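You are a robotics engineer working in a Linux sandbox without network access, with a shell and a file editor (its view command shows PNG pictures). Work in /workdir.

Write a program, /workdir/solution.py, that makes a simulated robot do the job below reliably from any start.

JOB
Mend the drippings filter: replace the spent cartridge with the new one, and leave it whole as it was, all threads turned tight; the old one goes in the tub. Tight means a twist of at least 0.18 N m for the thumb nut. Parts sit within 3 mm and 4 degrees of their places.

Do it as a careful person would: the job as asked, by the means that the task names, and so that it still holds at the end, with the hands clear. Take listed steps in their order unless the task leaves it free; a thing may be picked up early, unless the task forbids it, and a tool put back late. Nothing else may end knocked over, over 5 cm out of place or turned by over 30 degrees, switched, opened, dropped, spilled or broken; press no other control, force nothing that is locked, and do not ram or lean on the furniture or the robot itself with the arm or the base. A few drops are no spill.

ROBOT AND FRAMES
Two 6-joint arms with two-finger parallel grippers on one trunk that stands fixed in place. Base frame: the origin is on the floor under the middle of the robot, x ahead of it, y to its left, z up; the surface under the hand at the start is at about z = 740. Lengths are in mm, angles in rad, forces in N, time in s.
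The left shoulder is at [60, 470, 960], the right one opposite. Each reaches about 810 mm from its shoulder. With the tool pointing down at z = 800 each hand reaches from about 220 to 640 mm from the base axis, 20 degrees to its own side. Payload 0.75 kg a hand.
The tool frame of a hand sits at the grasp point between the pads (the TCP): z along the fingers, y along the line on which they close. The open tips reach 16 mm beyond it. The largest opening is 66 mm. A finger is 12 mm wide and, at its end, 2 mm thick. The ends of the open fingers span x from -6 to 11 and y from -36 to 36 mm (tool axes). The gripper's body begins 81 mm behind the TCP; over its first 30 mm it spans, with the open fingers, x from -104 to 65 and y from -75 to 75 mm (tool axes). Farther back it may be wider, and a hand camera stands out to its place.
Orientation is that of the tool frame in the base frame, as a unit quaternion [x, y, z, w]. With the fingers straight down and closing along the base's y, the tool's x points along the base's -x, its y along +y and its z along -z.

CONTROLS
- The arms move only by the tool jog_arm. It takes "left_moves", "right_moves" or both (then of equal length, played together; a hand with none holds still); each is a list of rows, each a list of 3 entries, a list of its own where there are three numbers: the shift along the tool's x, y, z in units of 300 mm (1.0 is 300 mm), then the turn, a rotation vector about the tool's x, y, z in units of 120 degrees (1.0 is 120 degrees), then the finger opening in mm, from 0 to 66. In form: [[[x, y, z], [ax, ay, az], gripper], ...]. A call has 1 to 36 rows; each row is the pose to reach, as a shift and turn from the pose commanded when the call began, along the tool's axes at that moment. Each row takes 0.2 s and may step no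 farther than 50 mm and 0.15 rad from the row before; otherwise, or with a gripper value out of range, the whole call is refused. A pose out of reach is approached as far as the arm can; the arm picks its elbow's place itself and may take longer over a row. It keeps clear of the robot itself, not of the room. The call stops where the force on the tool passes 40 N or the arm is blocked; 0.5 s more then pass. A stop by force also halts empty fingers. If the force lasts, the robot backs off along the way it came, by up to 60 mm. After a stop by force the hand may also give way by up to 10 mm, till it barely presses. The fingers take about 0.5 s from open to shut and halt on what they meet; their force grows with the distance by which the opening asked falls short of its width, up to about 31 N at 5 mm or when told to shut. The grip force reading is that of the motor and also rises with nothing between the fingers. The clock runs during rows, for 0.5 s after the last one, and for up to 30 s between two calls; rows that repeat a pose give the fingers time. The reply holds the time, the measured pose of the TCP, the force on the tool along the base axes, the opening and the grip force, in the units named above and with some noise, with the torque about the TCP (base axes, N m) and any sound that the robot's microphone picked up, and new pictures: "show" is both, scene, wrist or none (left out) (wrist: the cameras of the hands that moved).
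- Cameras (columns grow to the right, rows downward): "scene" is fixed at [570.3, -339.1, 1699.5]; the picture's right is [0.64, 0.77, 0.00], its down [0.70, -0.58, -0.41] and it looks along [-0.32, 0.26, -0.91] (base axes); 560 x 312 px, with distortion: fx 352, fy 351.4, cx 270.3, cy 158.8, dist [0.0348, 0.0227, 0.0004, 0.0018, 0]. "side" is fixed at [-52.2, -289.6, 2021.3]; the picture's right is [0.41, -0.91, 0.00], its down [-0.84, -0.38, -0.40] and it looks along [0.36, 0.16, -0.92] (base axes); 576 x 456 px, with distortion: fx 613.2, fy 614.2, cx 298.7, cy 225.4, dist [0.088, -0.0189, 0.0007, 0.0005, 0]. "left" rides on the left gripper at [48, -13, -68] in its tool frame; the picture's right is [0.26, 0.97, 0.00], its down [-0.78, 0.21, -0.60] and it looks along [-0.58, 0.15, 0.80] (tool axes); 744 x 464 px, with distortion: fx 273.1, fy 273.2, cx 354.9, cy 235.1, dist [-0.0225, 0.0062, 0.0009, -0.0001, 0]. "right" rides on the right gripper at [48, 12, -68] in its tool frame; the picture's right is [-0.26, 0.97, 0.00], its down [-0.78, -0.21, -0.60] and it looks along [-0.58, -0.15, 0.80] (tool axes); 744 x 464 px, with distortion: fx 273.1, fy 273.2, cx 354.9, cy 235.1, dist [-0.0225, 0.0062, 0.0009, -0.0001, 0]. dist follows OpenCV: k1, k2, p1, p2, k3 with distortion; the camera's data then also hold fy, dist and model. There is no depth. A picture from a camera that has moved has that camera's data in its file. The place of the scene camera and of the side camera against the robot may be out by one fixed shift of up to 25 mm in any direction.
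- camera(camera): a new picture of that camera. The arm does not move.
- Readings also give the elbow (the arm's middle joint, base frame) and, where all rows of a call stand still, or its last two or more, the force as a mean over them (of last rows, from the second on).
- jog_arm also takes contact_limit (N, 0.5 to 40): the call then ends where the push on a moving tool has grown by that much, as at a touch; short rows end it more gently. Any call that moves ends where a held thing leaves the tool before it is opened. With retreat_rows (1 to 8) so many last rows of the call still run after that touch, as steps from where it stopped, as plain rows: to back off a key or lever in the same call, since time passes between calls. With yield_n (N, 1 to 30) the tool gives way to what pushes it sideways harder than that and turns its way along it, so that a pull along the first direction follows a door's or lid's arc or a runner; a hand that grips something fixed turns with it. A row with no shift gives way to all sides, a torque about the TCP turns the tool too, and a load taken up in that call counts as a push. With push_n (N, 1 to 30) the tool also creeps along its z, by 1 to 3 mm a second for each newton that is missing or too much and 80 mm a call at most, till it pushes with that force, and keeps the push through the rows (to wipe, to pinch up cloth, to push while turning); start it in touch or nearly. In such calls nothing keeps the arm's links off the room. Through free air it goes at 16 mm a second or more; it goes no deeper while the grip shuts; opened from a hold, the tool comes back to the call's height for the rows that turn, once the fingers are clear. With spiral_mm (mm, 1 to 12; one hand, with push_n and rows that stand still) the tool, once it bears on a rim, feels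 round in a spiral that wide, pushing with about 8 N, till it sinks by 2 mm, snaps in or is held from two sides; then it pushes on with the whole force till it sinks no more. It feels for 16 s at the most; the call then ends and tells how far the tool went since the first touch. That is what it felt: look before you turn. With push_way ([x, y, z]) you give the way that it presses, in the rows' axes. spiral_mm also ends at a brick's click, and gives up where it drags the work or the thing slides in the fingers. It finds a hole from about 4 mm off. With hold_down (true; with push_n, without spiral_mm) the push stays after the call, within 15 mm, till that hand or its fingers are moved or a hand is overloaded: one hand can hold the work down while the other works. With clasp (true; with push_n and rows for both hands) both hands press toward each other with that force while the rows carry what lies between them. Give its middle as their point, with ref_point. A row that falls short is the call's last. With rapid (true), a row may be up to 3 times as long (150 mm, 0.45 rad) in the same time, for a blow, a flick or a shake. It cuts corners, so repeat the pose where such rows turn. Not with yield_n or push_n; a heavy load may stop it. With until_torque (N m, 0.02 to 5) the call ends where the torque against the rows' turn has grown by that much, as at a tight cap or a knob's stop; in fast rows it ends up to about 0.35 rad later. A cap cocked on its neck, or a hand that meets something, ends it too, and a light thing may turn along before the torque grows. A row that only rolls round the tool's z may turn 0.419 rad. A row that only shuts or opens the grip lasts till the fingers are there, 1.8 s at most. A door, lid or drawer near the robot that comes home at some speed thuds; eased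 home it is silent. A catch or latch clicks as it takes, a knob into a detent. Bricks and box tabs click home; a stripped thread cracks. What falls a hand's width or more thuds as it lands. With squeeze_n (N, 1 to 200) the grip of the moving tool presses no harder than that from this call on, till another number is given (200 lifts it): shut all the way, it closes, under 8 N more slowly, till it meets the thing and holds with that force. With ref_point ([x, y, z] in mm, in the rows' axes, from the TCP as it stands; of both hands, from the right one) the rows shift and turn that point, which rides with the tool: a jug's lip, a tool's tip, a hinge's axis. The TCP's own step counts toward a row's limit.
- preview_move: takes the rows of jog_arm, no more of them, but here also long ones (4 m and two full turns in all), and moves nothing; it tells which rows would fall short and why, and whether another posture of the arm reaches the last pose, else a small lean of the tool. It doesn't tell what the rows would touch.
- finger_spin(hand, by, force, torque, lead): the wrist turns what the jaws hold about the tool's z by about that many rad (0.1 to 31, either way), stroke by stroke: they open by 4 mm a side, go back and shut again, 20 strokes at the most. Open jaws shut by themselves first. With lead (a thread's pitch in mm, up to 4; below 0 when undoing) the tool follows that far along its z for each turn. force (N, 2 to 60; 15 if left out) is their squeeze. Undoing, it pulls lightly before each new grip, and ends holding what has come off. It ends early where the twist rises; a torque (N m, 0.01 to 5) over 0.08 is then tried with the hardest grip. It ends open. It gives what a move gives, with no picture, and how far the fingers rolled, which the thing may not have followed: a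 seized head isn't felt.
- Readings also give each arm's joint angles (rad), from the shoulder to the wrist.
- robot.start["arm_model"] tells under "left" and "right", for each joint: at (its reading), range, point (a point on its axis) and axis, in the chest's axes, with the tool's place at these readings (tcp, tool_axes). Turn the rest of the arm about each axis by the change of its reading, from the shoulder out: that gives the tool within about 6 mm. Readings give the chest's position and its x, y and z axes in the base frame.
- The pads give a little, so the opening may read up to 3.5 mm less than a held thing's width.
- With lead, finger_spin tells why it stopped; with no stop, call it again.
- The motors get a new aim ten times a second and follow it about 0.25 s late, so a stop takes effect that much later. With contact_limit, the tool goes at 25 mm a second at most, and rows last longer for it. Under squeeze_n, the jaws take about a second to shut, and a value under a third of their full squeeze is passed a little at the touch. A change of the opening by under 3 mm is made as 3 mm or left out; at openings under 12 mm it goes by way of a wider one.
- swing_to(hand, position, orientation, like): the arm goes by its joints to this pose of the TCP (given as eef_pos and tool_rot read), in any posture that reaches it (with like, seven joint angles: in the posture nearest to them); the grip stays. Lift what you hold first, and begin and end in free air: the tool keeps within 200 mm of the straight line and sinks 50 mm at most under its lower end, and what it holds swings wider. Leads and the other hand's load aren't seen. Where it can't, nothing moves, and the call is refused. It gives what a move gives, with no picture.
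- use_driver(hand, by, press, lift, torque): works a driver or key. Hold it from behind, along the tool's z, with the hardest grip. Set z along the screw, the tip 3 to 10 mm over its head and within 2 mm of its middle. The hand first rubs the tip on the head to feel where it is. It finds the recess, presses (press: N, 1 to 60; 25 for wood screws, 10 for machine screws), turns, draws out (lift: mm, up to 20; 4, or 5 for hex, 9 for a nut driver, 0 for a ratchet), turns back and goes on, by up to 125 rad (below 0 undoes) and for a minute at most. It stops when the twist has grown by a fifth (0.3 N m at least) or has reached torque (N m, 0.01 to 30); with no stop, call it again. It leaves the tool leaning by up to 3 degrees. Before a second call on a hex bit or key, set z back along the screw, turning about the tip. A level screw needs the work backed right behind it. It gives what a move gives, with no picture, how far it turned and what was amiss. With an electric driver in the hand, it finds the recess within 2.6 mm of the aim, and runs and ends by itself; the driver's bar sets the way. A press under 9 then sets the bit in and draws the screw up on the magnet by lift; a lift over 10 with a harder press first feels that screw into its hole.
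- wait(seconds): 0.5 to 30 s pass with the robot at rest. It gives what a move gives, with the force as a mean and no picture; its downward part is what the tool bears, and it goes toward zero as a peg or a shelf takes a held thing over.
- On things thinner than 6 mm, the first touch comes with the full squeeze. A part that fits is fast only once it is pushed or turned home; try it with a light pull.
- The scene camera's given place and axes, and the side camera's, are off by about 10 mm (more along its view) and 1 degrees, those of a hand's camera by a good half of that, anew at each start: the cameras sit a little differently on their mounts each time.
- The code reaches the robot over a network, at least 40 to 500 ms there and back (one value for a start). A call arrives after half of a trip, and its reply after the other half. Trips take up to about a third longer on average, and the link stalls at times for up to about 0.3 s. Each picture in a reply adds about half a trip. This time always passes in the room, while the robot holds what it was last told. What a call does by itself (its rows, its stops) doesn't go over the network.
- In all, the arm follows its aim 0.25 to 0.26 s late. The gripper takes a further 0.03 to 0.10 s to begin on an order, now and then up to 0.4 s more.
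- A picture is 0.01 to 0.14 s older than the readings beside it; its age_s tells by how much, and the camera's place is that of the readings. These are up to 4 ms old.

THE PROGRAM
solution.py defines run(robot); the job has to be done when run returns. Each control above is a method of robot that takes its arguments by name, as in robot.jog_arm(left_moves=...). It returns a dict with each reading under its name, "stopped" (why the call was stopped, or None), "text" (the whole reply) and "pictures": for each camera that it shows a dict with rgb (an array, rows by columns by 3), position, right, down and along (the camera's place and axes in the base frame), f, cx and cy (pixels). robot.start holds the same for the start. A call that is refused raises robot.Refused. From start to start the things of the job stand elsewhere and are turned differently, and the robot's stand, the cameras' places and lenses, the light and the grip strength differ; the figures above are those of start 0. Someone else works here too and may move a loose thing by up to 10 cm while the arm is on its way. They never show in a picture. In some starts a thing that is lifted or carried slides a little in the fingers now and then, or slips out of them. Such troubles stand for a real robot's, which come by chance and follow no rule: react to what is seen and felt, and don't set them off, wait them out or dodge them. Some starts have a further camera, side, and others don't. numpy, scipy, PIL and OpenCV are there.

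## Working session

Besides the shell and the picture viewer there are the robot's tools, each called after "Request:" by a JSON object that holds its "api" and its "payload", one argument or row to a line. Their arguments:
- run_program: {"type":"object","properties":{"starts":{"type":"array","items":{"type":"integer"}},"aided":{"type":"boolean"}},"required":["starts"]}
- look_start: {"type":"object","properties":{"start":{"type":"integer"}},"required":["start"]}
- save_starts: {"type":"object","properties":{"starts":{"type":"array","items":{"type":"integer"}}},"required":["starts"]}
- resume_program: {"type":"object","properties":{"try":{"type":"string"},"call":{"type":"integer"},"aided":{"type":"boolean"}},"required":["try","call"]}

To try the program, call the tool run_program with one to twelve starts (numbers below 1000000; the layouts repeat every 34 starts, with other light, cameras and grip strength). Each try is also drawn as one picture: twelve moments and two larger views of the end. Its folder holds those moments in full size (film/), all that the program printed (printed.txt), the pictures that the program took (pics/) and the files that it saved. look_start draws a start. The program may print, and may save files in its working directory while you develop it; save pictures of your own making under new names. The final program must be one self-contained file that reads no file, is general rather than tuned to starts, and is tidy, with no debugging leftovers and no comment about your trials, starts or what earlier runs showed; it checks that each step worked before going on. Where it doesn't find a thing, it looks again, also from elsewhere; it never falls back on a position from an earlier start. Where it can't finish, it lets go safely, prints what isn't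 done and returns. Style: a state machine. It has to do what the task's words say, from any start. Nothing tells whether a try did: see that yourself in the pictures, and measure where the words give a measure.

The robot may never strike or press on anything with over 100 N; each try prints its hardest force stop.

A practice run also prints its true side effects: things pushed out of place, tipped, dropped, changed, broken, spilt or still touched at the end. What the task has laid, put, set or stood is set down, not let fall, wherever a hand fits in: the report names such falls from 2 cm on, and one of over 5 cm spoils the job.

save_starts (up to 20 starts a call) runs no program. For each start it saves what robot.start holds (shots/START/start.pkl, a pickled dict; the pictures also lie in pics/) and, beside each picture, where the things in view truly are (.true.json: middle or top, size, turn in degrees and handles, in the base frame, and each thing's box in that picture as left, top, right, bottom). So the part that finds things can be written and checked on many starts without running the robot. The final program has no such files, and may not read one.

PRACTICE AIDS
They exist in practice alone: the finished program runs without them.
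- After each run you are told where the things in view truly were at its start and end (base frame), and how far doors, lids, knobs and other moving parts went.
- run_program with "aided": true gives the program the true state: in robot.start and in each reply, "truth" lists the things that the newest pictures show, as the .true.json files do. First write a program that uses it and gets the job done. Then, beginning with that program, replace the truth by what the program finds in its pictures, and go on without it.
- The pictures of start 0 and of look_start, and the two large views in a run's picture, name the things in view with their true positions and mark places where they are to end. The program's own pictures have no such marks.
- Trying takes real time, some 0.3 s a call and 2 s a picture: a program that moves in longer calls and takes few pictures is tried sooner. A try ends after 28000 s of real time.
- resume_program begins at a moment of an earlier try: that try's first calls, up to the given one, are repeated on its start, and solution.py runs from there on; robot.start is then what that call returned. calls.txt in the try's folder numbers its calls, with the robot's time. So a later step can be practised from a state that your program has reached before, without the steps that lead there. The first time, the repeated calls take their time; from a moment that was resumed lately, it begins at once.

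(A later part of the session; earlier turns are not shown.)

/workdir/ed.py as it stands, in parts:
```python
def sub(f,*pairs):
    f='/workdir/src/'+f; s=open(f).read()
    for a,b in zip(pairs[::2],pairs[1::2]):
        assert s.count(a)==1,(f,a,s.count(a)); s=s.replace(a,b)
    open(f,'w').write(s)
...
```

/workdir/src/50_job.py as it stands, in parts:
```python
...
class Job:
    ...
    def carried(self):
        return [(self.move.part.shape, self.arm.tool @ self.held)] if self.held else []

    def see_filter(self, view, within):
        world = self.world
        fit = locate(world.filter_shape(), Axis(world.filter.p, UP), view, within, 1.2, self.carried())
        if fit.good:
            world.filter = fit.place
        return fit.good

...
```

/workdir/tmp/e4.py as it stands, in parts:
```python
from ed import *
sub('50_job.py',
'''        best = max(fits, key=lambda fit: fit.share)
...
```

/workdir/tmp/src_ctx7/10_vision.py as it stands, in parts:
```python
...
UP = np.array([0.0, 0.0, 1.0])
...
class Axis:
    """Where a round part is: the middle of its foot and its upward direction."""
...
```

```bash
cd /workdir && cat src/30_parts.py src/40_world.py src/90_dev.py
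```

```text
# ------------------------------------------------------------------ the filter's parts

@dataclass(frozen=True)
class Grip:
    """A way to hold a part."""
    band: float         # the height over the part's foot at which the fingers take it
    pad: tuple          # where that point of its axis then lies, in the left tool's frame
    width: float        # the fingers' gap when they hold it
    opening: float
    leans: tuple = (0, 15, 30, 40)
    easy_lean: float = 25
    yaws: tuple = (0, -15, 15, -30, 30, -45, 45, -60, 60, -80, 80, -105, 105)

    def tool(self, foot, R, side):
        """The tool's frame that holds the part when its foot is at a point."""
        return Frame(foot + self.band * UP - R @ (np.array(self.pad) * [1, side, 1]), R)


@dataclass(frozen=True, eq=False)
class Part:
    """A part of the filter. Its own heights count from its foot; seat and entry from the crock's step."""
    name: str
    shape: Shape
    radius: float
    height: float
    seat: float         # where its foot is when it is in place
    entry: float        # where its foot is when it meets what guides it there
    grip: Grip

    @property
    def on_rod(self):
        return self.entry == ROD_TIP


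STEP_HEIGHT, ROD_TIP, NUT_TRAVEL = 88.0, 64.0, 6.2
CROCK = Shape(((63, -8.2), (50.9, -8.2), (48.6, 0)), (), ((0, 62, -88, -8.2), (0, 48.5, -8, 0), (0, 27.6, 0, 5.5)))
SEAL = Shape(((28.1, 5.1), (28.1, 0.2)))
CARTRIDGE = Shape(((26, 34), (26, 0.3), (26, 31), (3.8, 34)), ((26, 3, 31),), ((0, 25.5, 0, 34),))

LID = Part("filter lid",
           Shape(((58, 9.5), (13.7, 39.5), (14.7, 28.4)), ((14.3, 29, 39),),
                 ((0, 14, 29, 39), (0, 57.8, 8, 9.5), (0, 35, 8, 14))),
           58.5, 40, 97, 105, Grip(34, (3, 0, 4), 28.8, 56))
BASKET = Part("strainer basket",
              Shape(((58.4, 28.5), (47.7, 28.5), (43.5, 3), (7, 25.7), (6.8, 3)), ((7, 3.5, 25.5),),
                    ((47.7, 58.3, 25.5, 28.5), (0, 7, 3, 25.7), (45, 48, 0.5, 25.5), (0, 45, 0.5, 3))),
              58.5, 28.5, 76.5, 102, Grip(18, (3, 0, 6.5), 13.0, 38))
SLEEVE = Part("hopper sleeve",
              Shape(((54.4, 110), (53.1, 109.9), (51.8, 108.4), (54.7, 0.3), (52, 0.2)), ((54.4, 5, 105),),
                    ((51.9, 54.4, 0, 108.4),)),
              54.5, 110, -8.2, 0, Grip(102, (3, -53.3, 0), 3.2, 32, (0,), yaws=(-30, 0, 20, 40, 60, 90, 120)))
NUT = Part("thumb nut",
           Shape(((14.1, 14.5), (13.8, 5.8), (3.2, 15.2)), ((14, 6, 14),), ((0, 13.6, 5.8, 14.5),)),
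           14.5, 15, 52, ROD_TIP, Grip(10, (3, 0, 7.5), 26.8, 48, (0, 15, 30), 4))
DISC = Part("clamp disc",
            Shape(((28.2, 3.1), (28.3, 0.1), (11, 12), (11, 3.2)), ((11, 3.5, 11.5),), ((0, 27.8, 0, 3), (0, 10.8, 3, 12))),
            28.5, 12, 40, ROD_TIP, Grip(1.5, (3, 0, 4), 54.0, 66, (0,)))
BY_THE_HUB = Grip(8, (3.5, 0, 11.5), 21.6, 42, (0, 12, 25), 3)
SPENT = Part("spent cartridge", CARTRIDGE, 26.5, 34, 6, ROD_TIP, Grip(22, (3, 0, 5), 51.2, 66))
NEW = replace(SPENT, name="new cartridge")

WHOLE = (LID.shape.raised(LID.seat) + Shape(((63, -8.2), (55, -7.7)), (), ((0, 54.3, -8, 105),)) + CROCK.bulk())
TUB_RADIUS, TUB_FLOOR, TUB_HEIGHT = 88.0, 4.0, 40.0
LEAFLET_HALF, LEAFLET_BACK, LEAFLET_HEIGHT = 210.0, 135.0, 265.0
TABLE_ABOUT = 740.0
BLUE, YELLOW = 0.45, -0.6


# ------------------------------------------------------------------ finding things

def find_whole_filter(view):
    """The closed filter, by its blue lid; the place is that of the crock's step."""
    blue = ((view.tint() > BLUE) & (view.hidden == 0)).astype(np.uint8)
    _, _, stats, middles = cv2.connectedComponentsWithStats(blue)
    for k in 1 + np.argsort(-stats[1:, cv2.CC_STAT_AREA])[:3]:
        guess = view.on_level(middles[k], TABLE_ABOUT + STEP_HEIGHT + LID.entry)[0] - 8 * UP
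        if stats[k, cv2.CC_STAT_AREA] > 150 and np.linalg.norm(guess - view.frame.p) < 600:
            step = locate(LID.shape, Axis(guess, UP), view, (40, 30), 6, tries=6).place.raised(-LID.seat)
            fit = refine(WHOLE, step, [view], step, 10, 5, reaches=(9, 6, 4, 3, 2, 1.5))
            if fit.share > 0.6 and fit.count > 80:
                return fit.place
    return None


def find_tub(views, table, others=()):
    """The middle of the yellow tub's floor: upright lines through it are yellow at both ends in every view."""
    ends = np.array([level_grid(table + TUB_FLOOR), level_grid(table + TUB_HEIGHT)])
    votes = np.zeros(ends.shape[1:3])
    for view in views:
        yellow, seen = view.sample(view.tint(), view.project(ends)) < YELLOW, view.covers(ends, 900, others)
        near = (550 / np.linalg.norm(ends[1] - view.frame.p, axis=2)) ** 2
        votes += near * ((yellow & seen).all(0) * 1.0 - (~yellow & seen).any(0))
    votes = np.clip(votes, -1, 1).astype(np.float32)
    cells = np.mgrid[-104:105:CELL, -104:105:CELL].transpose(1, 2, 0)
    best, middle = 0.4, None
    for yaw in np.radians(np.arange(0, 90, 6)):
        out = np.abs(cells @ turn(UP * yaw)[:2, :2]).max(2)
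        inside, around = out < 60, (out > 64) & (out < 80)
        kernel = (2 * inside / inside.sum() - around / around.sum()) / 3
        score = cv2.filter2D(votes, -1, kernel.astype(np.float32), borderType=cv2.BORDER_CONSTANT)
        if score.max() > best:
            best, middle = score.max(), ends[0].reshape(-1, 3)[score.argmax()]
    return middle


def shows_tub(view, middle, others):
    """Whether what a view shows of the floor round a point is the tub's."""
    floor = ring(Axis(middle, UP), 42, 36)
    seen = view.covers(floor, others=others)
    return seen.sum() > 3 and np.mean(view.sample(view.tint(80), view.project(floor))[seen] < YELLOW / 2) > 0.8


def find_leaflet(views, table):
    """The frame at the middle of the leaning leaflet's foot, with x pointing behind it."""
    corners = np.array([(0, -LEAFLET_HALF, 1), (0, LEAFLET_HALF, 1), (LEAFLET_BACK, LEAFLET_HALF, LEAFLET_HEIGHT),
                        (LEAFLET_BACK, -LEAFLET_HALF, LEAFLET_HEIGHT)])
    sides = np.roll(corners, -1, 0) - corners
    outline = np.vstack([corners + sides * (k + 0.5) / 12 for k in range(12)])
    tangents = np.tile(unit(sides), (12, 1))

    def best_of(middle, spans, steps, blur):
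        x, y, yaws = (m + np.arange(-span, span + 1e-6, step) for m, span, step in zip(middle, spans, steps))
        feet = np.array([(a, b, table) for a in x for b in y])
        scores = np.zeros((len(yaws), len(feet)))
        for row, R in zip(scores, turn(np.outer(np.radians(yaws), UP))):
            for view in views:
                pixels, normals = view.normals(feet[:, None] + outline @ R.T, tangents @ R.T)
                row += (view.edge_score(pixels, normals, blur) * view.shows(pixels)).mean(1) / len(views)
        row, column = np.unravel_index(scores.argmax(), scores.shape)
        return (*feet[column, :2], yaws[row]), scores.max()

    rough, _ = best_of((580, 0, 0), (180, 252, 36), (10, 14, 3), 3)
    (x, y, yaw), score = best_of(rough, (9, 12, 2), (3, 4, 1), 1.5)
    return Frame(np.array([x, y, table]), turn(UP * math.radians(yaw))) if score > 0.15 else None


def find_bare_table(views, table):
    """A map of where some view shows a good patch of plain, light surface."""
    grid = level_grid(table)
    bare, near, patch = np.zeros(grid.shape[:2], np.uint8), np.ones((3, 3)), disc_of(36)
    for view in views:
        top = view.sample(cv2.GaussianBlur(view.tone, (0, 0), 1.0), view.project(grid))
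        rough = (cv2.dilate(top, near) - cv2.erode(top, near)).max(2)
        plain = view.covers(grid) & (rough < 0.055) & (top.mean(2) > 0.65)
        bare |= cv2.morphologyEx(plain.astype(np.uint8), cv2.MORPH_OPEN, patch)
    return bare


def disc_of(radius):
    size = 2 * round(radius / CELL) + 1
    return cv2.getStructuringElement(cv2.MORPH_ELLIPSE, (size, size))


def fit_joint_errors(arms, sightings):
    """Sets the arms' reading errors so that all sightings show one upright filter; gives its place."""
    def misses(values):
        errors, step = dict(zip(arms, values[3:].reshape(-1, 6))), values[:3]
        out = [values[3:] / math.radians(1.3), [(step[2] - STEP_HEIGHT - TABLE_ABOUT) / 3]]
        for arm, q, seen in sightings:
            place = arm.true_tool(q, errors[arm]) @ seen
            loose = 0.6 + np.linalg.norm(seen.at(LID.seat)) / 200
            out.append(np.r_[(place.at(LID.seat) - LID.seat * UP - step) / loose, place.a[:2] / math.radians(0.3)])
        return np.concatenate(out)

    arm, q, seen = sightings[0]
    start = np.concatenate([(arm.true_tool(q, arm.errors) @ seen).p] + [arm.errors for arm in arms])
    values = least_squares(misses, start, loss="soft_l1", x_scale=[1] * 3 + [0.01] * (len(start) - 3)).x
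    for arm, errors in zip(arms, values[3:].reshape(-1, 6)):
        arm.errors = errors
    return Axis(values[:3], UP)


# ------------------------------------------------------------------ the work place, and ways through it

class Where(Enum):
    FILTER = auto()
    TABLE = auto()
    TUB = auto()
    HAND = auto()
    LOST = auto()


@dataclass
class Move:
    """One carry of a part: by which grip and arm, how the tool is turned at both ends, and where to."""
    part: Part
    grip: Grip
    arm: Arm
    lean: float
    pick_yaw: float
    to: Where
    foot: np.ndarray
    put_yaw: float


HOVER = 42.0
RELAY_COST = 5.0
BODY_FRONT, BODY_TOP = 174.0, 856.0  # the hand has to keep before or over the robot's own base


def hand_points(opening):
    """Points on the hull of the fingers, the camera, the gripper's body and the wrist, in the tool's frame."""
    fingers = [(x, side * (opening / 2 + y), z) for side in (-1, 1) for x, y, z in
               ((-4, 3, 16), (10, 3, 16), (-14, 16, -15), (16, 16, -15), (-26, 25, -45), (26, 25, -45))]
    cross = [(x, y) for x in (-104, -70, -35, 0, 35, 65) for y in (-75, -40, 0, 40, 75) if abs(x) < 40 or abs(y) < 50]
    body = [(x, y, z) for x, y in cross for z in (-81, -150)]
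    wrist = [(x, y, -200) for x in (-45, 45) for y in (-45, 45)]
    return np.array(fingers + [(68, -35, -55), (68, 35, -55)] + body + wrist, float)


def foot_points(part, place):
    return np.vstack([ring(place, part.radius, 12), ring(place, part.radius / 2, 12), place.p])


class World:
    """What is known of the table and the things on it."""

    def __init__(self):
        self.table = TABLE_ABOUT
        self.filter = self.tub = self.leaflet = self.bare = None
        self.where = {part: Where.FILTER for part in (SPENT, DISC, NUT, SLEEVE, BASKET, LID)} | {NEW: Where.LOST}
        self.places = {}
        self.wanted = {NEW, SPENT}  # the parts round which the hand needs room
        self.failed = []            # part, arm, lean and yaw of each hold that didn't work
        self.askew = False          # whether the carried part has tipped in the fingers
        self.rise, self.tight, self.nut_free = 0.0, True, False

    def parts(self, where):
        return [part for part in self.where if self.where[part] is where]

    def lose(self, part):
        self.places[part], self.where[part] = self.place(part), Where.LOST

    def last_seen(self, thing):
        if thing is Where.FILTER:
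            return self.filter.p
        if thing is Where.TUB:
            return self.tub
        return np.r_[self.places[thing].p[:2], self.table] if thing in self.places else None

    def seat(self, part):
        return part.seat + self.rise * (part is NUT)

    def place(self, part):
        return self.filter.raised(self.seat(part)) if self.where[part] is Where.FILTER else self.places[part]

    def perched(self):
        """Whether the clamp disc is parked on the thumb nut, where the fingers can reach well down round its rim."""
        return self.where[DISC] is Where.TABLE and self.places[DISC].p[2] > self.table + NUT.height / 2

    def grip(self, part):
        return BY_THE_HUB if part is DISC and self.where[DISC] is Where.TABLE and not self.perched() else part.grip

    def top(self, without=None):
        """The filter's height over the crock's step."""
        return max([ROD_TIP] + [self.seat(part) + part.height for part in self.parts(Where.FILTER) if part is not without])

    def filter_shape(self):
        """The filter as it stands, without the edges of the parts that have play on the rod."""
        shape = CROCK + SEAL
        for part in self.parts(Where.FILTER):
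            raised = part.shape.raised(self.seat(part))
            shape += raised.bulk() if part.on_rod else raised
        return shape

    def hiding(self, without=None):
        """Shapes and places of all that can hide a part."""
        things = [(part.shape, self.place(part)) for part in self.parts(Where.FILTER) + self.parts(Where.TABLE)
                  if part is not without]
        return things + [(CROCK, self.filter)]

    def room(self, points, ignore=()):
        """How far points are from the robot and from everything on the table, but for the things to ignore."""
        posts = [(self.places[part].p, part.radius, part.height) for part in self.parts(Where.TABLE) if part not in ignore]
        if Where.FILTER not in ignore:
            posts += [(self.filter.p, 64, 0), (self.filter.p, 20, ROD_TIP)]
            posts += [(self.filter.p, part.radius, self.seat(part) + part.height) for part in self.parts(Where.FILTER)]
        if self.tub is not None and Where.TUB not in ignore:
            posts.append((self.tub, TUB_RADIUS, TUB_HEIGHT - TUB_FLOOR))
        x, y, z = np.moveaxis(points, -1, 0)
        room = np.minimum(np.maximum(x - BODY_FRONT, z - BODY_TOP), 200.0)
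        for foot, radius, height in posts:
            room = np.minimum(room, np.maximum(np.hypot(x - foot[0], y - foot[1]) - radius, z - foot[2] - height))
        if self.leaflet is not None:
            x, y, z = np.moveaxis((points - self.leaflet.p) @ self.leaflet.R, -1, 0)
            before = (z * LEAFLET_BACK - x * LEAFLET_HEIGHT) / math.hypot(LEAFLET_BACK, LEAFLET_HEIGHT)
            room = np.minimum(room, np.max([before, np.abs(y) - LEAFLET_HALF, z - LEAFLET_HEIGHT], 0) - 8)
        return room

    def route(self, arm, goal, load):
        """Frames on the straight way from the tool to a goal, raised where the hand or its load needs room."""
        frames = [arm.tool] + between(arm.tool, goal, 25, 8)
        along = np.linalg.norm([(frame.p - goal.p)[:2] for frame in frames], axis=1)
        ramps = 1.2 * np.maximum(np.abs(along - along[:, None]) - 26, 0)
        for _ in range(2):
            lifts = np.max([self.headroom(arm, frame, load) for frame in frames] - ramps, 1)
            frames = [arm.eased(frame.shifted(lift * UP)) for frame, lift in zip(frames, lifts)]
        return frames + [goal]

    def headroom(self, arm, frame, load):
        """How far a frame has to be raised for the hand and its load to be clear."""
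        lifts = np.arange(0, 330, 8.0)
        points = frame.p + np.vstack([hand_points(arm.gap), load]) @ frame.R.T + lifts[:, None, None] * UP
        room = np.minimum(self.room(points), points[..., 2] - self.table).min(1)
        return lifts[np.argmax(np.minimum(room, 20))]

    # choosing arm, lean, turn and parking spot

    def site(self, part, grip, arm, lean, where, feet):
        """For each place of a part's foot: the cost of the best grasp there, and that grasp's yaw."""
        lift = self.top(part) - part.seat + 4 if where is Where.FILTER else 0
        if where is Where.FILTER and part.on_rod:
            lift = ROD_TIP - part.seat + 3
        hull, costs, yaws = hand_points(grip.opening), [], []
        for offset in grip.yaws:
            yaws.append(arm.azimuth(feet) + arm.side * offset)
            tool = grip.tool(feet, pointing(yaws[-1], lean), arm.side)
            cost = np.maximum(arm.chain.strain(tool), arm.chain.strain(tool.shifted(lift * UP))) + (offset / 70) ** 2
            cost += 3 * sum(np.abs(yaws[-1] - yaw) < 8 for *hold, yaw in self.failed if hold == [part, arm, lean])
            near = np.isfinite(cost)
            points = tool.p[near, None] + hull @ tool.R[near].transpose(0, 2, 1)
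            room = self.room(points, (part, where) + (NUT,) * (part is DISC)).min(1)
            cost[near] += np.where(room < 4, np.inf, beyond(35 - room, 10))
            costs.append(cost + (lean / grip.easy_lean) ** 2)
        best = np.argmin(costs, 0), np.arange(len(feet))
        return np.array(costs)[best], np.array(yaws)[best]

    def spots(self, part):
        """Places where a part could be parked, and what speaks against each. The nut gets room for the disc on top."""
        wide = DISC if part is NUT else part
        grid = level_grid(self.table)
        patch = disc_of(wide.radius + 15).astype(np.float32)
        clutter = cv2.filter2D(1.0 - self.bare.astype(np.float32), -1, patch / patch.sum())
        feet, clutter = grid[::4, ::4].reshape(-1, 3), clutter[::4, ::4].ravel()
        outline = feet[:, None] + foot_points(wide, Axis(np.zeros(3), UP))
        room = np.minimum(self.room(outline, (part,)), self.room(outline - 60 * UP, (part,))).min(1)
        cost = 25 * clutter + beyond(45 - room, 12) + np.linalg.norm(feet - self.filter.p, axis=1) / 400
        wanted = [self.places[other].p for other in self.parts(Where.TABLE) if other is not part and other in self.wanted]
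        for foot in wanted + [self.tub] * (self.where[SPENT] is not Where.TUB):
            apart = np.linalg.norm((feet - foot)[:, :2], axis=1) - wide.radius
            cost += beyond((160 if part.height > 60 else 80) - apart, 12)
        usable = (room > 15) & (clutter < 0.3) & (feet[:, 0] > 280 + wide.radius / 2) & (np.abs(feet[:, 1]) < 500 - wide.radius)
        if part is DISC and self.where[NUT] is Where.TABLE and self.where[DISC] is not Where.TABLE and not self.askew:
            return np.vstack([feet[usable], self.places[NUT].at(NUT.height)]), np.r_[cost[usable] + 30, 0]
        return feet[usable], cost[usable]

    def plan(self, part, to, arms, last_move):
        """The best next move of a part: straight to where it is to go, or else onto the table on the way there."""
        source = self.where[part]
        home = Where.TUB if part is SPENT else Where.FILTER
        end = self.tub if home is Where.TUB else self.filter.at(part.seat)
        feet, against = self.spots(part)
        grip = last_move.grip if source is Where.HAND else self.grip(part)
        holds = [(arm, lean) for arm in arms for lean in grip.leans]
        stops = [self.site(part, grip, *hold, Where.TABLE, feet) for hold in holds]
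        ends = [self.site(part, grip, *hold, home, end[None]) for hold in holds]
        onward = np.min([stop[0] + final[0] for stop, final in zip(stops, ends)], 0)
        options = []
        for (arm, lean), stop, final in zip(holds, stops, ends):
            if source is not Where.HAND:
                (first,), (yaw,) = self.site(part, grip, arm, lean, source, self.place(part).p[None])
                first += 0.5 * (last_move is None or arm is not last_move.arm)
            else:
                first, yaw = 0 if (arm, lean) == (last_move.arm, last_move.lean) else np.inf, last_move.pick_yaw
            if to is not Where.TABLE:
                options.append((first + final[0][0], Move(part, grip, arm, lean, yaw, to, end, final[1][0])))
            if len(feet):
                total = first + stop[0] + against + onward + RELAY_COST
                k = total.argmin()
                options.append((total[k], Move(part, grip, arm, lean, yaw, Where.TABLE, feet[k], stop[1][k])))
        cost, move = min(options, key=lambda option: option[0], default=(np.inf, None))
        return move if np.isfinite(cost) else None

    def make_room(self, part, to, arms, last_move):
        """A move that takes another part out of the way of one that can't be got at: one that helps, or the nearest."""
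        def hindrance(other):
            self.where[other] = Where.HAND
            helps = self.plan(part, to, arms, last_move) is not None
            self.where[other] = Where.TABLE
            return 1000 * helps - apart[other]

        self.wanted.add(part)
        apart = {other: np.linalg.norm((self.places[other].p - self.place(part).p)[:2]) - other.radius
                 for other in self.parts(Where.TABLE) if other is not part and not (other is NUT and self.perched())}
        near = sorted((other for other in apart if apart[other] < 130), key=hindrance, reverse=True)
        return next(filter(None, (self.plan(other, Where.TABLE, arms, last_move) for other in near)), None)


# ---- dev wrapper
import pickle, time, sys, traceback
class Spy:
    def __init__(s, robot):
        s.robot = robot; s.start = robot.start; s.Refused = robot.Refused; s.log = []; s.txt = []; s.job = None; s.fits = []; s.T = {}; s.snaps = []
    def say(s, *a): s.txt.append(' '.join(str(np.round(x, 2)) if isinstance(x, (np.ndarray, float)) else str(x) for x in a))
    def __getattr__(s, name):
        def call(**kw):
            r = getattr(s.robot, name)(**kw)
            h = kw.get('hand') or ('left' if 'left_moves' in kw else 'right' if 'right_moves' in kw else None)
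            arms = {a.name: (a.errors.copy(), a.mount.p, a.mount.R, a.friction.copy(), a.opening, a.aim.copy(), kw) for a in s.job.arms}
            s.log.append((name, h, {**r, 'pictures': {c: {k: v for k, v in p.items() if k != 'rgb'} for c, p in (r.get('pictures') or {}).items()}}, arms))
            if h:
                s.job.link.state.update(r)
                a = [a for a in s.job.arms if a.name == h][0]; T = a.tool
                s.say(len(s.log), h[0], ' '.join(str(len(v)) if 'moves' in k else f'{k}={v}' for k, v in kw.items()), 't', r['time_s'], np.round(T.p, 1), np.round(np.degrees(T.R[:2, 2]), 1), 'F', np.round(r[h + '_wrist_force']).astype(int), 'Tz', r[h + '_ft_torque'][2], 'roll %.2f' % a.q[5], 'gap', r[h + '_finger_gap'], r['stopped'] or '', ' '.join(l for l in r['text'].split('\n') if not l.startswith(('left_', 'right_', 'chest', 'time', 'head', 'left joints', 'right joints'))))
            if r.get('pictures'):
                for t in r.get('truth', []):
                    if 'centre' in t:
                        now = (t['centre'], t.get('yaw'), t.get('tilt'))
                        if s.T.get(t['name']) != now: s.say('      truth', t['name'], *now)
                        s.T[t['name']] = now
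            return r
        return call
    def dump(s):
        pickle.dump((s.log, s.start['arm_model']), open('log2.pkl', 'wb')); pickle.dump(s.fits, open('fits.pkl', 'wb'))
        pickle.dump(s.snaps, open('snaps.pkl', 'wb'))
        open('log.txt', 'w').write('\n'.join(s.txt) + '\n')
RESUME = EXPERIMENT = None
def plainly(x):
    if isinstance(x, Part): return ('#part', x.name)
    if isinstance(x, Where): return ('#where', x.name)
    if isinstance(x, Arm): return ('#arm', x.name)
    if isinstance(x, (Frame, Axis, Move, Grip)): return ('#' + type(x).__name__, {k: plainly(v) for k, v in vars(x).items()})
    if isinstance(x, dict): return ('#dict', [(plainly(k), plainly(v)) for k, v in x.items()])
    if isinstance(x, list): return [plainly(v) for v in x]
    if isinstance(x, set): return ('#set', [plainly(v) for v in x])
    return x.copy() if isinstance(x, np.ndarray) and x.size < 1000 else x
def revive(x, J):
    if isinstance(x, list): return [revive(v, J) for v in x]
    if not (isinstance(x, tuple) and x and isinstance(x[0], str) and x[0][:1] == '#'): return x
    k, v = x[0][1:], x[1]
    if k == 'part': return [p for p in ASSEMBLY + (SPENT,) if p.name == v][0]
    if k == 'where': return Where[v]
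    if k == 'set': return {revive(a, J) for a in v}
    if k == 'arm': return [a for a in J.arms if a.name == v][0]
    if k == 'dict': return {revive(a, J): revive(b, J) for a, b in v}
    d = {a: revive(b, J) for a, b in v.items()}
    if k == 'Move' and 'grip' not in d: d['grip'] = d['part'].grip
    return globals()[k](**d)
def snapshot(J):
    return plainly([{k: v for k, v in vars(o).items() if k not in ('link', 'chain', 'arms', 'world', 'step')} for o in (J, J.world, *J.arms)])
def restore(J, g, name, call, state=None):
    n, first, snap = [s for s in pickle.loads(SNAPS[name]) if s[0] == call and state in (None, s[1])][-1 if state else 0]
    for o, d in zip((J, J.world, *J.arms), revive(snap, J)): vars(o).update(d)
    return State[first]
def run(robot):
    global locate
    np.set_printoptions(suppress=True, linewidth=200)
    g = Spy(robot); J = g.job = Job(g); plain = locate
    def flat(sh): return (sh.edges, sh.walls, sh.solids)
    def locate(shape, expected, view, within, tilt, others=(), tries=5):
        f = plain(shape, expected, view, within, tilt, others, tries); who = sys._getframe(1).f_code.co_name
        g.fits.append((len(g.log), who, flat(shape), (expected.p, expected.a), (f.place.p, f.place.a), f.share, f.count, [(flat(s), (p.p, p.a)) for s, p in others], within, tilt))
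        g.say('    fit', who, 'share %.2f/%d' % (f.share, f.count), np.round(f.place.p, 1), np.round(np.degrees(f.place.a[:2]), 1), 'moved', np.round(f.place.p - expected.p, 1), '' if f.good else 'BAD')
        return f
    if RESUME: first = restore(J, g, *RESUME)
    step = J.step; t0 = time.process_time()
    def logged(state):
        m = J.move; n = len(J.setbacks); w = J.world
        g.say('==', state.name, *((m.part.name, m.arm.name, m.lean, 'w%.0f' % m.grip.width, 'yaw %.0f %.0f' % (m.pick_yaw, m.put_yaw), m.to.name, np.round(m.foot)) if m and state.name == 'APPROACH' else (m.part.name,) if m and state.name != 'CHOOSE' else ()), 'rise %.1f' % w.rise)
        g.snaps.append((len(g.log), state.name, snapshot(J)))
        out = step(state)
        if state.name == 'SURVEY' and w.filter: g.say('== world', w.filter.p, 'tub', w.tub, 'new', w.places.get(NEW) and w.places[NEW].p, 'leaflet', w.leaflet and w.leaflet.p, *[np.degrees(a.errors) for a in J.arms])
        if len(J.setbacks) > n: g.say('== SETBACK', J.setbacks[-1]); print('setback at call', len(g.log), state.name, J.setbacks[-1])
        return out
    J.step = logged
    try:
        if RESUME and EXPERIMENT: EXPERIMENT(J, g)
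        elif RESUME:
            while first is not State.DONE: first = J.step(first)
        else: J.run()
    finally: g.say('== cpu', time.process_time() - t0); g.dump(); locate = plain
```

```bash
cd /workdir && cp -r src tmp/src_ctx8 && cat > tmp/e901.py <<'E'
from ed import *
sub('50_job.py', "Axis(world.filter.p, UP), view, within, 1.2, self.carried())", "Axis(world.filter.p, UP), view, within, 0.35, self.carried())")
E
PYTHONPATH=. python3 tmp/e901.py && ./mk.sh && cat fin.py t23.py tight.py; ls runs | tail -5
```

```text
1944 solution.py
import sys,re,numpy as np
A=[]
for r in sys.argv[1:]:
    T={};arm={}
    txt=open(r+'/log.txt').read()
    if '== FINISH' not in txt: continue
    for l in txt.split('\n'):
        m=re.match(r'\s+truth (.*?) \[([-\d.]+), ([-\d.]+), ([-\d.]+)\]',l)
        if m: T[m.group(1)]=np.array([float(m.group(i)) for i in(2,3)])
        m=re.match(r'== APPROACH (\w+ \w+) (\w+) (\d+) .*yaw \S+ (\S+) FILTER',l)
        if m: arm[m.group(1)]=m.group(2)[0]+m.group(3)+'@'+m.group(4)
    c=T['drippings crock']; N=('hopper sleeve','strainer basket','filter lid')
    print(r[5:],*['%s %s'%(arm[n],(T[n]-c).astype(int)) for n in N],'| %.1f'%max(np.linalg.norm(T[n]-c) for n in N))
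import sys,re,pickle,numpy as np
np.set_printoptions(suppress=True,precision=2)
def un(x):
    if isinstance(x,list): return [un(v) for v in x]
    if isinstance(x,tuple) and x and isinstance(x[0],str) and x[0][:1]=='#':
        if x[0]=='#dict': return {un(a):un(b) for a,b in x[1]}
        return {k:un(v) for k,v in x[1].items()} if isinstance(x[1],dict) else x[1]
    return x
SE={'hopper sleeve':(-8.2,8),'strainer basket':(76.5,25.5),'filter lid':(97,8)}; A={k:[] for k in SE}
for r in sys.argv[1:]:
    S=[(n,s,un(d)) for n,s,d in pickle.load(open(r+'/snaps.pkl','rb'))]; L,_=pickle.load(open(r+'/log2.pkl','rb'))
    def truth(n):
        T={}
        for e in L[:n]:
            for t in e[2].get('truth',[]) if e[2].get('pictures') else []:
                if 'centre' in t: T[t['name']]=np.array(t['centre'][:2])
        return T
    for i,(n,s,d) in enumerate(S[:-1]):
        m=d[0]['move']
        if s=='RELEASE' and m['to']=='FILTER' and m['part'] in SE:
            p=m['part']; seat,g=SE[p]; w0,w1=d[1],S[i+1][2][1]; y=np.radians(m['put_yaw']); side=1 if m['arm']=='left' else -1
            B=np.array([[-np.cos(y),-np.sin(y)],[-np.sin(y)*side,np.cos(y)*side]])
            at=lambda a,h:(a['p']+h*a['a'])[:2]
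            seen=at(w1['places'][p],g); T=truth(S[i+1][0]); T0=truth(n)
            A[p].append(np.r_[B@(seen-at(w0['filter'],seat+g)),B@(T[p]-T['drippings crock']),B@(T0[p]-T0['drippings crock']),B@(seen-w1['filter']['p'][:2]),B@w0['filter']['a'][:2]*105])
for p,v in A.items(): v=np.array(v); print(p,len(v),'seen-aimed | true final | true at last look | seen-crock(vertical) | tilt*105\n  ',v.mean(0),'\n  ',v.std(0))
import pickle,sys,glob,re
import numpy as np
for run in sys.argv[1:]:
    log,_=pickle.load(open(run+'/log2.pkl','rb'))
    lines=open(run+'/log.txt').read().split('\n')
    st={};cur='';n=0
    for l in lines:
        m=re.match(r'(\d+) ',l)
        if m: n=int(m.group(1)); st[n]=cur
        elif l.startswith('== ') and l.split()[1].isupper() and l.split()[1]!='SETBACK': cur=l.split()[1][:3]
    out=[];y0=None;tot=0;roll=0
    for i,(name,h,r,arms) in enumerate(log):
        T={t['name']:t for t in r.get('truth',[]) if 'centre' in t} if r['pictures'] else {}
        if st.get(i+1)!='TIG': continue
        kw=arms[h][6]; rows=kw[h+'_moves']
        if len(rows)>=4 and rows[-3]==rows[-1] and 'until_torque' not in kw and rows[-1][1][2]: out.append('%d'%round(100*r[h+'_ft_torque'][2])); g=r[h+'_grasp_force']; F=r[h+'_wrist_force'][2]
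        elif r['stopped']: out.append('STOP')
        if 'thumb nut' in T and 'drippings crock' in T:
            c=T['drippings crock']; out.append('(%d|%d,%d,%d)'%((T['thumb nut']['yaw']-c['yaw']+540)%360-180,*c['centre'][:2],c['yaw']))
    if 'STOP' in out: print(run[5:],'grip %.0f Fz %.0f'%(g,F),out[0],' '.join(out[max(0,out.index('STOP')-1):]))
    elif out: print(run[5:],'NOSTOP',' '.join(out))
039_start40
039_start42
039_start43
039_start44
039_start61
```

Request:
{"api": "run_program", "payload": {
  "starts": [101,102,103,104,105,106,107,108,109,110,111,112],
  "aided": true
}}

```text
start 101: the program ran to its end; ended at 755 s after 474 calls; force stops 0; side effects: none; picture: runs/040_start101/film.png
truly, at the start (base frame, mm): drippings crock middle [414.0, 9.0, 816.0], turned -90.0 degrees; new cartridge middle [487.0, -218.0, 757.0], turned -110.0 degrees; hopper sleeve middle [414.0, 9.0, 875.0], turned -90.0 degrees; strainer basket middle [414.0, 9.0, 918.0], turned -90.0 degrees; filter lid middle [414.0, 9.0, 945.0], turned -90.0 degrees; scrap top [397.0, -335.0, 744.0], turned -93.0 degrees; tub middle [397.0, -335.0, 760.0], turned -93.0 degrees
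truly, at the end (base frame, mm): drippings crock middle [413.0, 9.0, 816.0], turned -91.0 degrees; new cartridge middle [412.0, 10.0, 851.0], turned -103.0 degrees; hopper sleeve middle [413.0, 10.0, 875.0], turned -92.0 degrees; strainer basket middle [413.0, 8.0, 918.0], turned -90.0 degrees; filter lid middle [413.0, 9.0, 945.0], turned -91.0 degrees; spent cartridge middle [396.0, -329.0, 761.0], turned -60.0 degrees; scrap top [397.0, -335.0, 744.0], turned -93.0 degrees; kit label middle [347.0, 600.0, 815.0], turned -90.0 degrees; tub middle [397.0, -335.0, 760.0], turned -93.0 degrees; label feeder middle [373.0, 600.0, 777.0], turned -90.0 degrees
The new cartridge is in, the filter is whole and tight, and the spent one is in the tub.

start 102: the program ran to its end; ended at 947 s after 499 calls; force stops 0; side effects: none; picture: runs/040_start102/film.png
truly, at the start (base frame, mm): drippings crock middle [397.0, 43.0, 816.0], turned -112.0 degrees; new cartridge middle [396.0, -121.0, 757.0], turned -10.0 degrees; hopper sleeve middle [397.0, 43.0, 875.0], turned -112.0 degrees; strainer basket middle [397.0, 43.0, 918.0], turned -112.0 degrees; filter lid middle [397.0, 43.0, 945.0], turned -112.0 degrees; scrap top [355.0, -305.0, 744.0], turned -113.0 degrees; tub middle [355.0, -305.0, 760.0], turned -113.0 degrees; drippings filter leaflet middle [659.0, 24.0, 873.0], turned -75.0 degrees
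truly, at the end (base frame, mm): drippings crock middle [396.0, 43.0, 816.0], turned -112.0 degrees; new cartridge middle [396.0, 43.0, 851.0], turned 32.0 degrees; hopper sleeve middle [396.0, 44.0, 875.0], turned -114.0 degrees; strainer basket middle [396.0, 45.0, 918.0], turned -110.0 degrees; filter lid middle [396.0, 46.0, 945.0], turned -109.0 degrees; spent cartridge middle [352.0, -298.0, 761.0], turned -58.0 degrees; scrap top [356.0, -303.0, 744.0], turned -113.0 degrees; tub middle [356.0, -303.0, 760.0], turned -113.0 degrees; kit label middle [347.0, 650.0, 815.0], turned -90.0 degrees; label feeder middle [373.0, 650.0, 777.0], turned -90.0 degrees
truly, parts that move: green box right inner wall turns from 90 (shut) to 0 (open) degrees: 0 at the start, 0 to 0 on the way, 0 at the end; green box right wall top turns from 90 (shut) to 0 (open) degrees: 0 at the start, 0 to 0 on the way, 0 at the end; green box right lid wing turns from 90 (shut) to 0 (open) degrees: 0 at the start, 0 to 0 on the way, 0 at the end
The new cartridge is in, the filter is whole and tight, and the spent one is in the tub.

start 103: the program ran to its end; ended at 795 s after 503 calls; force stops 0; side effects: none; picture: runs/040_start103/film.png
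truly, at the start (base frame, mm): drippings crock middle [489.0, 89.0, 816.0], turned -152.0 degrees; new cartridge middle [317.0, -32.0, 757.0], turned -129.0 degrees; hopper sleeve middle [489.0, 89.0, 875.0], turned -152.0 degrees; strainer basket middle [489.0, 89.0, 918.0], turned -152.0 degrees; filter lid middle [489.0, 89.0, 945.0], turned -152.0 degrees; scrap top [467.0, -313.0, 744.0], turned -110.0 degrees; tub middle [467.0, -313.0, 760.0], turned -110.0 degrees
truly, at the end (base frame, mm): drippings crock middle [488.0, 89.0, 816.0], turned -153.0 degrees; new cartridge middle [488.0, 88.0, 851.0], turned -107.0 degrees; hopper sleeve middle [488.0, 90.0, 875.0], turned -157.0 degrees; strainer basket middle [487.0, 90.0, 918.0], turned 122.0 degrees; filter lid middle [487.0, 90.0, 945.0], turned -152.0 degrees; spent cartridge middle [467.0, -315.0, 761.0], turned -105.0 degrees; scrap top [469.0, -312.0, 744.0], turned -110.0 degrees; tub middle [469.0, -312.0, 760.0], turned -110.0 degrees
truly, parts that move: green box right back ear turns from 90 (shut) to 0 (open) degrees: 0 at the start, 0 to 0 on the way, 0 at the end; green box right lid wing turns from 90 (shut) to 0 (open) degrees: 0 at the start, 0 to 0 on the way, 0 at the end
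The new cartridge is in, the filter is whole and tight, and the spent one is in the tub.

start 104: the program ran to its end; ended at 881 s after 468 calls; force stops 0; side effects: none; picture: runs/040_start104/film.png
truly, at the start (base frame, mm): drippings crock middle [357.0, 52.0, 816.0], turned -141.0 degrees; new cartridge middle [338.0, -135.0, 757.0], turned -139.0 degrees; hopper sleeve middle [357.0, 52.0, 875.0], turned -141.0 degrees; strainer basket middle [357.0, 52.0, 918.0], turned -141.0 degrees; filter lid middle [357.0, 52.0, 945.0], turned -141.0 degrees; scrap top [383.0, -277.0, 744.0], turned -102.0 degrees; tub middle [383.0, -277.0, 760.0], turned -102.0 degrees; drippings filter leaflet middle [603.0, -66.0, 873.0], turned -87.0 degrees
truly, at the end (base frame, mm): drippings crock middle [356.0, 53.0, 816.0], turned -141.0 degrees; new cartridge middle [357.0, 53.0, 851.0], turned -25.0 degrees; hopper sleeve middle [355.0, 53.0, 875.0], turned -144.0 degrees; strainer basket middle [355.0, 54.0, 918.0], turned -139.0 degrees; filter lid middle [355.0, 54.0, 945.0], turned -137.0 degrees; spent cartridge middle [378.0, -276.0, 761.0], turned 131.0 degrees; scrap top [386.0, -276.0, 744.0], turned -102.0 degrees; tub middle [386.0, -276.0, 760.0], turned -102.0 degrees
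truly, parts that move: green box right lid wing turns from 90 (shut) to 0 (open) degrees: 0 at the start, 0 to 0 on the way, 0 at the end; green box right front ear turns from 90 (shut) to 0 (open) degrees: -0 at the start, -0 to -0 on the way, -0 at the end
The new cartridge is in, the filter is whole and tight, and the spent one is in the tub.

start 105: the program ran to its end; ended at 827 s after 497 calls; force stops 0; side effects: none; picture: runs/040_start105/film.png
truly, at the start (base frame, mm): drippings crock middle [412.0, 47.0, 816.0], turned -82.0 degrees; new cartridge middle [379.0, -171.0, 757.0], turned -40.0 degrees; hopper sleeve middle [412.0, 47.0, 875.0], turned -82.0 degrees; strainer basket middle [412.0, 47.0, 918.0], turned -82.0 degrees; filter lid middle [412.0, 47.0, 945.0], turned -82.0 degrees; scrap top [358.0, -333.0, 744.0], turned -125.0 degrees; kit label middle [347.0, 650.0, 815.0], turned -90.0 degrees; label feeder middle [373.0, 650.0, 777.0], turned -90.0 degrees; green box right inner wall middle [304.0, 808.0, 741.0], turned to 0.0 degrees (shut 90.0, open 0.0); green box right wall top middle [304.0, 843.0, 741.0], turned to 0.0 degrees (shut 90.0, open 0.0); green box right outer wall middle [304.0, 879.0, 741.0], turned to 0.0 degrees (shut 90.0, open 0.0); green box right back ear middle [401.0, 885.0, 741.0], turned to 0.0 degrees (shut 90.0, open 0.0); green box right front ear middle [206.0, 885.0, 741.0], turned to -0.0 degrees (shut 90.0, open 0.0); green box right lid wing middle [501.0, 899.0, 741.0], turned to 0.0 degrees (shut 90.0, open 0.0); tub middle [358.0, -333.0, 760.0], turned -125.0 degrees
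truly, at the end (base frame, mm): drippings crock middle [411.0, 48.0, 816.0], turned -83.0 degrees; new cartridge middle [411.0, 49.0, 851.0], turned 78.0 degrees; hopper sleeve middle [411.0, 48.0, 875.0], turned -86.0 degrees; strainer basket middle [411.0, 47.0, 918.0], turned -84.0 degrees; filter lid middle [410.0, 47.0, 945.0], turned -83.0 degrees; spent cartridge middle [346.0, -321.0, 761.0], turned -32.0 degrees; scrap top [362.0, -331.0, 744.0], turned -125.0 degrees; tub middle [362.0, -331.0, 760.0], turned -125.0 degrees; kit label middle [347.0, 650.0, 815.0], turned -90.0 degrees; label feeder middle [373.0, 650.0, 777.0], turned -90.0 degrees
truly, parts that move: green box right inner wall turns from 90 (shut) to 0 (open) degrees: 0 at the start, 0 to 0 on the way, 0 at the end; green box right wall top turns from 90 (shut) to 0 (open) degrees: 0 at the start, 0 to 0 on the way, 0 at the end; green box right outer wall turns from 90 (shut) to 0 (open) degrees: 0 at the start, 0 to 0 on the way, 0 at the end; green box right back ear turns from 90 (shut) to 0 (open) degrees: 0 at the start, 0 to 0 on the way, 0 at the end; green box right front ear turns from 90 (shut) to 0 (open) degrees: -0 at the start, -0 to -0 on the way, -0 at the end; green box right lid wing turns from 90 (shut) to 0 (open) degrees: 0 at the start, 0 to 0 on the way, 0 at the end
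The new cartridge is in, the filter is whole and tight, and the spent one is in the tub.

start 106: the program ran to its end; ended at 820 s after 495 calls; force stops 0; side effects: none; picture: runs/040_start106/film.png
truly, at the start (base frame, mm): drippings crock middle [300.0, -41.0, 816.0], turned -119.0 degrees; new cartridge middle [480.0, 60.0, 757.0], turned 137.0 degrees; hopper sleeve middle [300.0, -41.0, 875.0], turned -119.0 degrees; strainer basket middle [300.0, -41.0, 918.0], turned -119.0 degrees; filter lid middle [300.0, -41.0, 945.0], turned -119.0 degrees; scrap top [353.0, -284.0, 744.0], turned -82.0 degrees; tub middle [353.0, -284.0, 760.0], turned -82.0 degrees
truly, at the end (base frame, mm): drippings crock middle [300.0, -42.0, 816.0], turned -119.0 degrees; red seal disc middle [300.0, -43.0, 831.0], turned -120.0 degrees; new cartridge middle [300.0, -43.0, 851.0], turned 115.0 degrees; clamp disc middle [300.0, -42.0, 874.0], turned -104.0 degrees; hopper sleeve middle [299.0, -43.0, 875.0], turned -120.0 degrees; strainer basket middle [300.0, -43.0, 918.0], turned -119.0 degrees; filter lid middle [301.0, -43.0, 945.0], turned -120.0 degrees; thumb nut middle [300.0, -42.0, 887.0], turned -112.0 degrees; spent cartridge middle [346.0, -279.0, 761.0], turned -147.0 degrees; scrap top [354.0, -283.0, 744.0], turned -82.0 degrees; tub middle [354.0, -283.0, 760.0], turned -82.0 degrees; kit label middle [347.0, 650.0, 815.0], turned -90.0 degrees; label feeder middle [373.0, 650.0, 777.0], turned -90.0 degrees
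The new cartridge is in, the filter is whole and tight, and the spent one is in the tub.

start 107: the program ran to its end; ended at 816 s after 504 calls; force stops 0; side effects: none; picture: runs/040_start107/film.png
truly, at the start (base frame, mm): drippings crock middle [305.0, -70.0, 816.0], turned -81.0 degrees; new cartridge middle [498.0, 73.0, 757.0], turned 81.0 degrees; hopper sleeve middle [305.0, -70.0, 875.0], turned -81.0 degrees; strainer basket middle [305.0, -70.0, 918.0], turned -81.0 degrees; filter lid middle [305.0, -70.0, 945.0], turned -81.0 degrees; scrap top [398.0, -280.0, 744.0], turned -114.0 degrees; tub middle [398.0, -280.0, 760.0], turned -114.0 degrees
truly, at the end (base frame, mm): drippings crock middle [304.0, -71.0, 816.0], turned -81.0 degrees; red seal disc middle [305.0, -71.0, 831.0], turned -81.0 degrees; new cartridge middle [305.0, -72.0, 851.0], turned 58.0 degrees; clamp disc middle [304.0, -70.0, 874.0], turned -81.0 degrees; hopper sleeve middle [305.0, -71.0, 875.0], turned -83.0 degrees; strainer basket middle [305.0, -70.0, 918.0], turned -85.0 degrees; filter lid middle [305.0, -69.0, 945.0], turned -82.0 degrees; thumb nut middle [304.0, -71.0, 887.0], turned -66.0 degrees; spent cartridge middle [398.0, -280.0, 761.0], turned -105.0 degrees; scrap top [399.0, -279.0, 744.0], turned -114.0 degrees; tub middle [399.0, -279.0, 760.0], turned -114.0 degrees; kit label middle [347.0, 650.0, 815.0], turned -90.0 degrees; label feeder middle [373.0, 650.0, 777.0], turned -90.0 degrees
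The new cartridge is in, the filter is whole and tight, and the spent one is in the tub.

start 108: the program ran to its end; ended at 872 s after 516 calls; force stops 0; side effects: none; picture: runs/040_start108/film.png
truly, at the start (base frame, mm): drippings crock middle [431.0, 64.0, 816.0], turned -51.0 degrees; new cartridge middle [378.0, -136.0, 757.0], turned 132.0 degrees; hopper sleeve middle [431.0, 64.0, 875.0], turned -51.0 degrees; strainer basket middle [431.0, 64.0, 918.0], turned -51.0 degrees; filter lid middle [431.0, 64.0, 945.0], turned -51.0 degrees; scrap top [525.0, -317.0, 744.0], turned -99.0 degrees; tub middle [525.0, -317.0, 760.0], turned -99.0 degrees
truly, at the end (base frame, mm): drippings crock middle [430.0, 65.0, 816.0], turned -51.0 degrees; new cartridge middle [431.0, 65.0, 851.0], turned -161.0 degrees; hopper sleeve middle [431.0, 65.0, 875.0], turned -51.0 degrees; strainer basket middle [431.0, 65.0, 918.0], turned -53.0 degrees; filter lid middle [430.0, 65.0, 945.0], turned -5.0 degrees; spent cartridge middle [517.0, -320.0, 761.0], turned -28.0 degrees; scrap top [525.0, -316.0, 744.0], turned -100.0 degrees; kit label middle [447.0, 650.0, 815.0], turned -90.0 degrees
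setback at call 486 APPROACH the filter lid isn't where it was
The new cartridge is in, the filter is whole and tight, and the spent one is in the tub.

start 109: the program ran to its end; ended at 838 s after 522 calls; force stops 0; side effects: none; picture: runs/040_start109/film.png
truly, at the start (base frame, mm): drippings crock middle [385.0, 102.0, 816.0], turned -77.0 degrees; new cartridge middle [499.0, -94.0, 757.0], turned -65.0 degrees; hopper sleeve middle [385.0, 102.0, 875.0], turned -77.0 degrees; strainer basket middle [385.0, 102.0, 918.0], turned -77.0 degrees; filter lid middle [385.0, 102.0, 945.0], turned -77.0 degrees; scrap top [340.0, -158.0, 744.0], turned 133.0 degrees; tub middle [340.0, -158.0, 760.0], turned 133.0 degrees
truly, at the end (base frame, mm): drippings crock middle [384.0, 103.0, 816.0], turned -77.0 degrees; new cartridge middle [384.0, 103.0, 851.0], turned -103.0 degrees; hopper sleeve middle [384.0, 103.0, 875.0], turned -77.0 degrees; strainer basket middle [384.0, 104.0, 918.0], turned -77.0 degrees; filter lid middle [385.0, 105.0, 945.0], turned -76.0 degrees; spent cartridge middle [328.0, -158.0, 761.0], turned -9.0 degrees; scrap top [339.0, -159.0, 744.0], turned 132.0 degrees; tub middle [339.0, -159.0, 760.0], turned 132.0 degrees
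truly, parts that move: green box right back ear turns from 90 (shut) to 0 (open) degrees: 0 at the start, 0 to 0 on the way, 0 at the end; green box right inner wall turns from 90 (shut) to 0 (open) degrees: 0 at the start, 0 to 0 on the way, 0 at the end; green box right wall top turns from 90 (shut) to 0 (open) degrees: 0 at the start, 0 to 0 on the way, 0 at the end; green box right outer wall turns from 90 (shut) to 0 (open) degrees: 0 at the start, 0 to 0 on the way, 0 at the end
The new cartridge is in, the filter is whole and tight, and the spent one is in the tub.

start 110: the program ran to its end; ended at 962 s after 480 calls; force stops 0; side effects: none; picture: runs/040_start110/film.png
truly, at the start (base frame, mm): drippings crock middle [360.0, -16.0, 816.0], turned -89.0 degrees; new cartridge middle [485.0, 146.0, 757.0], turned -167.0 degrees; hopper sleeve middle [360.0, -16.0, 875.0], turned -89.0 degrees; strainer basket middle [360.0, -16.0, 918.0], turned -89.0 degrees; filter lid middle [360.0, -16.0, 945.0], turned -89.0 degrees; scrap top [403.0, -223.0, 744.0], turned -19.0 degrees; tub middle [403.0, -223.0, 760.0], turned -19.0 degrees
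truly, at the end (base frame, mm): drippings crock middle [360.0, -17.0, 816.0], turned -89.0 degrees; new cartridge middle [360.0, -17.0, 851.0], turned 156.0 degrees; hopper sleeve middle [360.0, -16.0, 875.0], turned -91.0 degrees; strainer basket middle [360.0, -16.0, 918.0], turned -91.0 degrees; filter lid middle [361.0, -16.0, 945.0], turned -89.0 degrees; spent cartridge middle [400.0, -224.0, 761.0], turned -65.0 degrees; scrap top [405.0, -221.0, 744.0], turned -19.0 degrees; tub middle [405.0, -221.0, 760.0], turned -19.0 degrees
The new cartridge is in, the filter is whole and tight, and the spent one is in the tub.

start 111: the program ran to its end; ended at 774 s after 498 calls; force stops 0; side effects: none; picture: runs/040_start111/film.png
truly, at the start (base frame, mm): drippings crock middle [444.0, 151.0, 816.0], turned -44.0 degrees; new cartridge middle [473.0, -40.0, 757.0], turned -134.0 degrees; hopper sleeve middle [444.0, 151.0, 875.0], turned -44.0 degrees; strainer basket middle [444.0, 151.0, 918.0], turned -44.0 degrees; filter lid middle [444.0, 151.0, 945.0], turned -44.0 degrees; scrap top [517.0, -208.0, 744.0], turned -5.0 degrees; tub middle [517.0, -208.0, 760.0], turned -5.0 degrees
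truly, at the end (base frame, mm): drippings crock middle [443.0, 151.0, 816.0], turned -44.0 degrees; new cartridge middle [444.0, 151.0, 851.0], turned -71.0 degrees; hopper sleeve middle [444.0, 151.0, 875.0], turned -41.0 degrees; strainer basket middle [443.0, 151.0, 918.0], turned -45.0 degrees; filter lid middle [444.0, 151.0, 945.0], turned -45.0 degrees; spent cartridge middle [508.0, -208.0, 761.0], turned -97.0 degrees; scrap top [517.0, -208.0, 744.0], turned -5.0 degrees; kit label middle [397.0, 650.0, 815.0], turned -90.0 degrees; label feeder middle [423.0, 650.0, 777.0], turned -90.0 degrees
truly, parts that move: green box right inner wall turns from 90 (shut) to 0 (open) degrees: 0 at the start, 0 to 0 on the way, 0 at the end; green box right wall top turns from 90 (shut) to 0 (open) degrees: 0 at the start, 0 to 0 on the way, 0 at the end
The new cartridge is in, the filter is whole and tight, and the spent one is in the tub.

start 112: the program ran to its end; ended at 825 s after 519 calls; force stops 0; side effects: none; picture: runs/040_start112/film.png
truly, at the start (base frame, mm): drippings crock middle [419.0, 157.0, 816.0], turned -45.0 degrees; new cartridge middle [425.0, -112.0, 757.0], turned 65.0 degrees; hopper sleeve middle [419.0, 157.0, 875.0], turned -45.0 degrees; strainer basket middle [419.0, 157.0, 918.0], turned -45.0 degrees; filter lid middle [419.0, 157.0, 945.0], turned -45.0 degrees; scrap top [351.0, -293.0, 744.0], turned -88.0 degrees; tub middle [351.0, -293.0, 760.0], turned -88.0 degrees
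truly, at the end (base frame, mm): drippings crock middle [419.0, 156.0, 816.0], turned -44.0 degrees; new cartridge middle [420.0, 156.0, 851.0], turned 67.0 degrees; hopper sleeve middle [419.0, 157.0, 875.0], turned -50.0 degrees; strainer basket middle [419.0, 158.0, 918.0], turned -93.0 degrees; filter lid middle [419.0, 158.0, 945.0], turned -45.0 degrees; spent cartridge middle [354.0, -292.0, 761.0], turned 7.0 degrees; scrap top [354.0, -291.0, 744.0], turned -88.0 degrees; tub middle [354.0, -291.0, 760.0], turned -88.0 degrees
setback at call 461 APPROACH the strainer basket isn't where it was
The new cartridge is in, the filter is whole and tight, and the spent one is in the tub.
```

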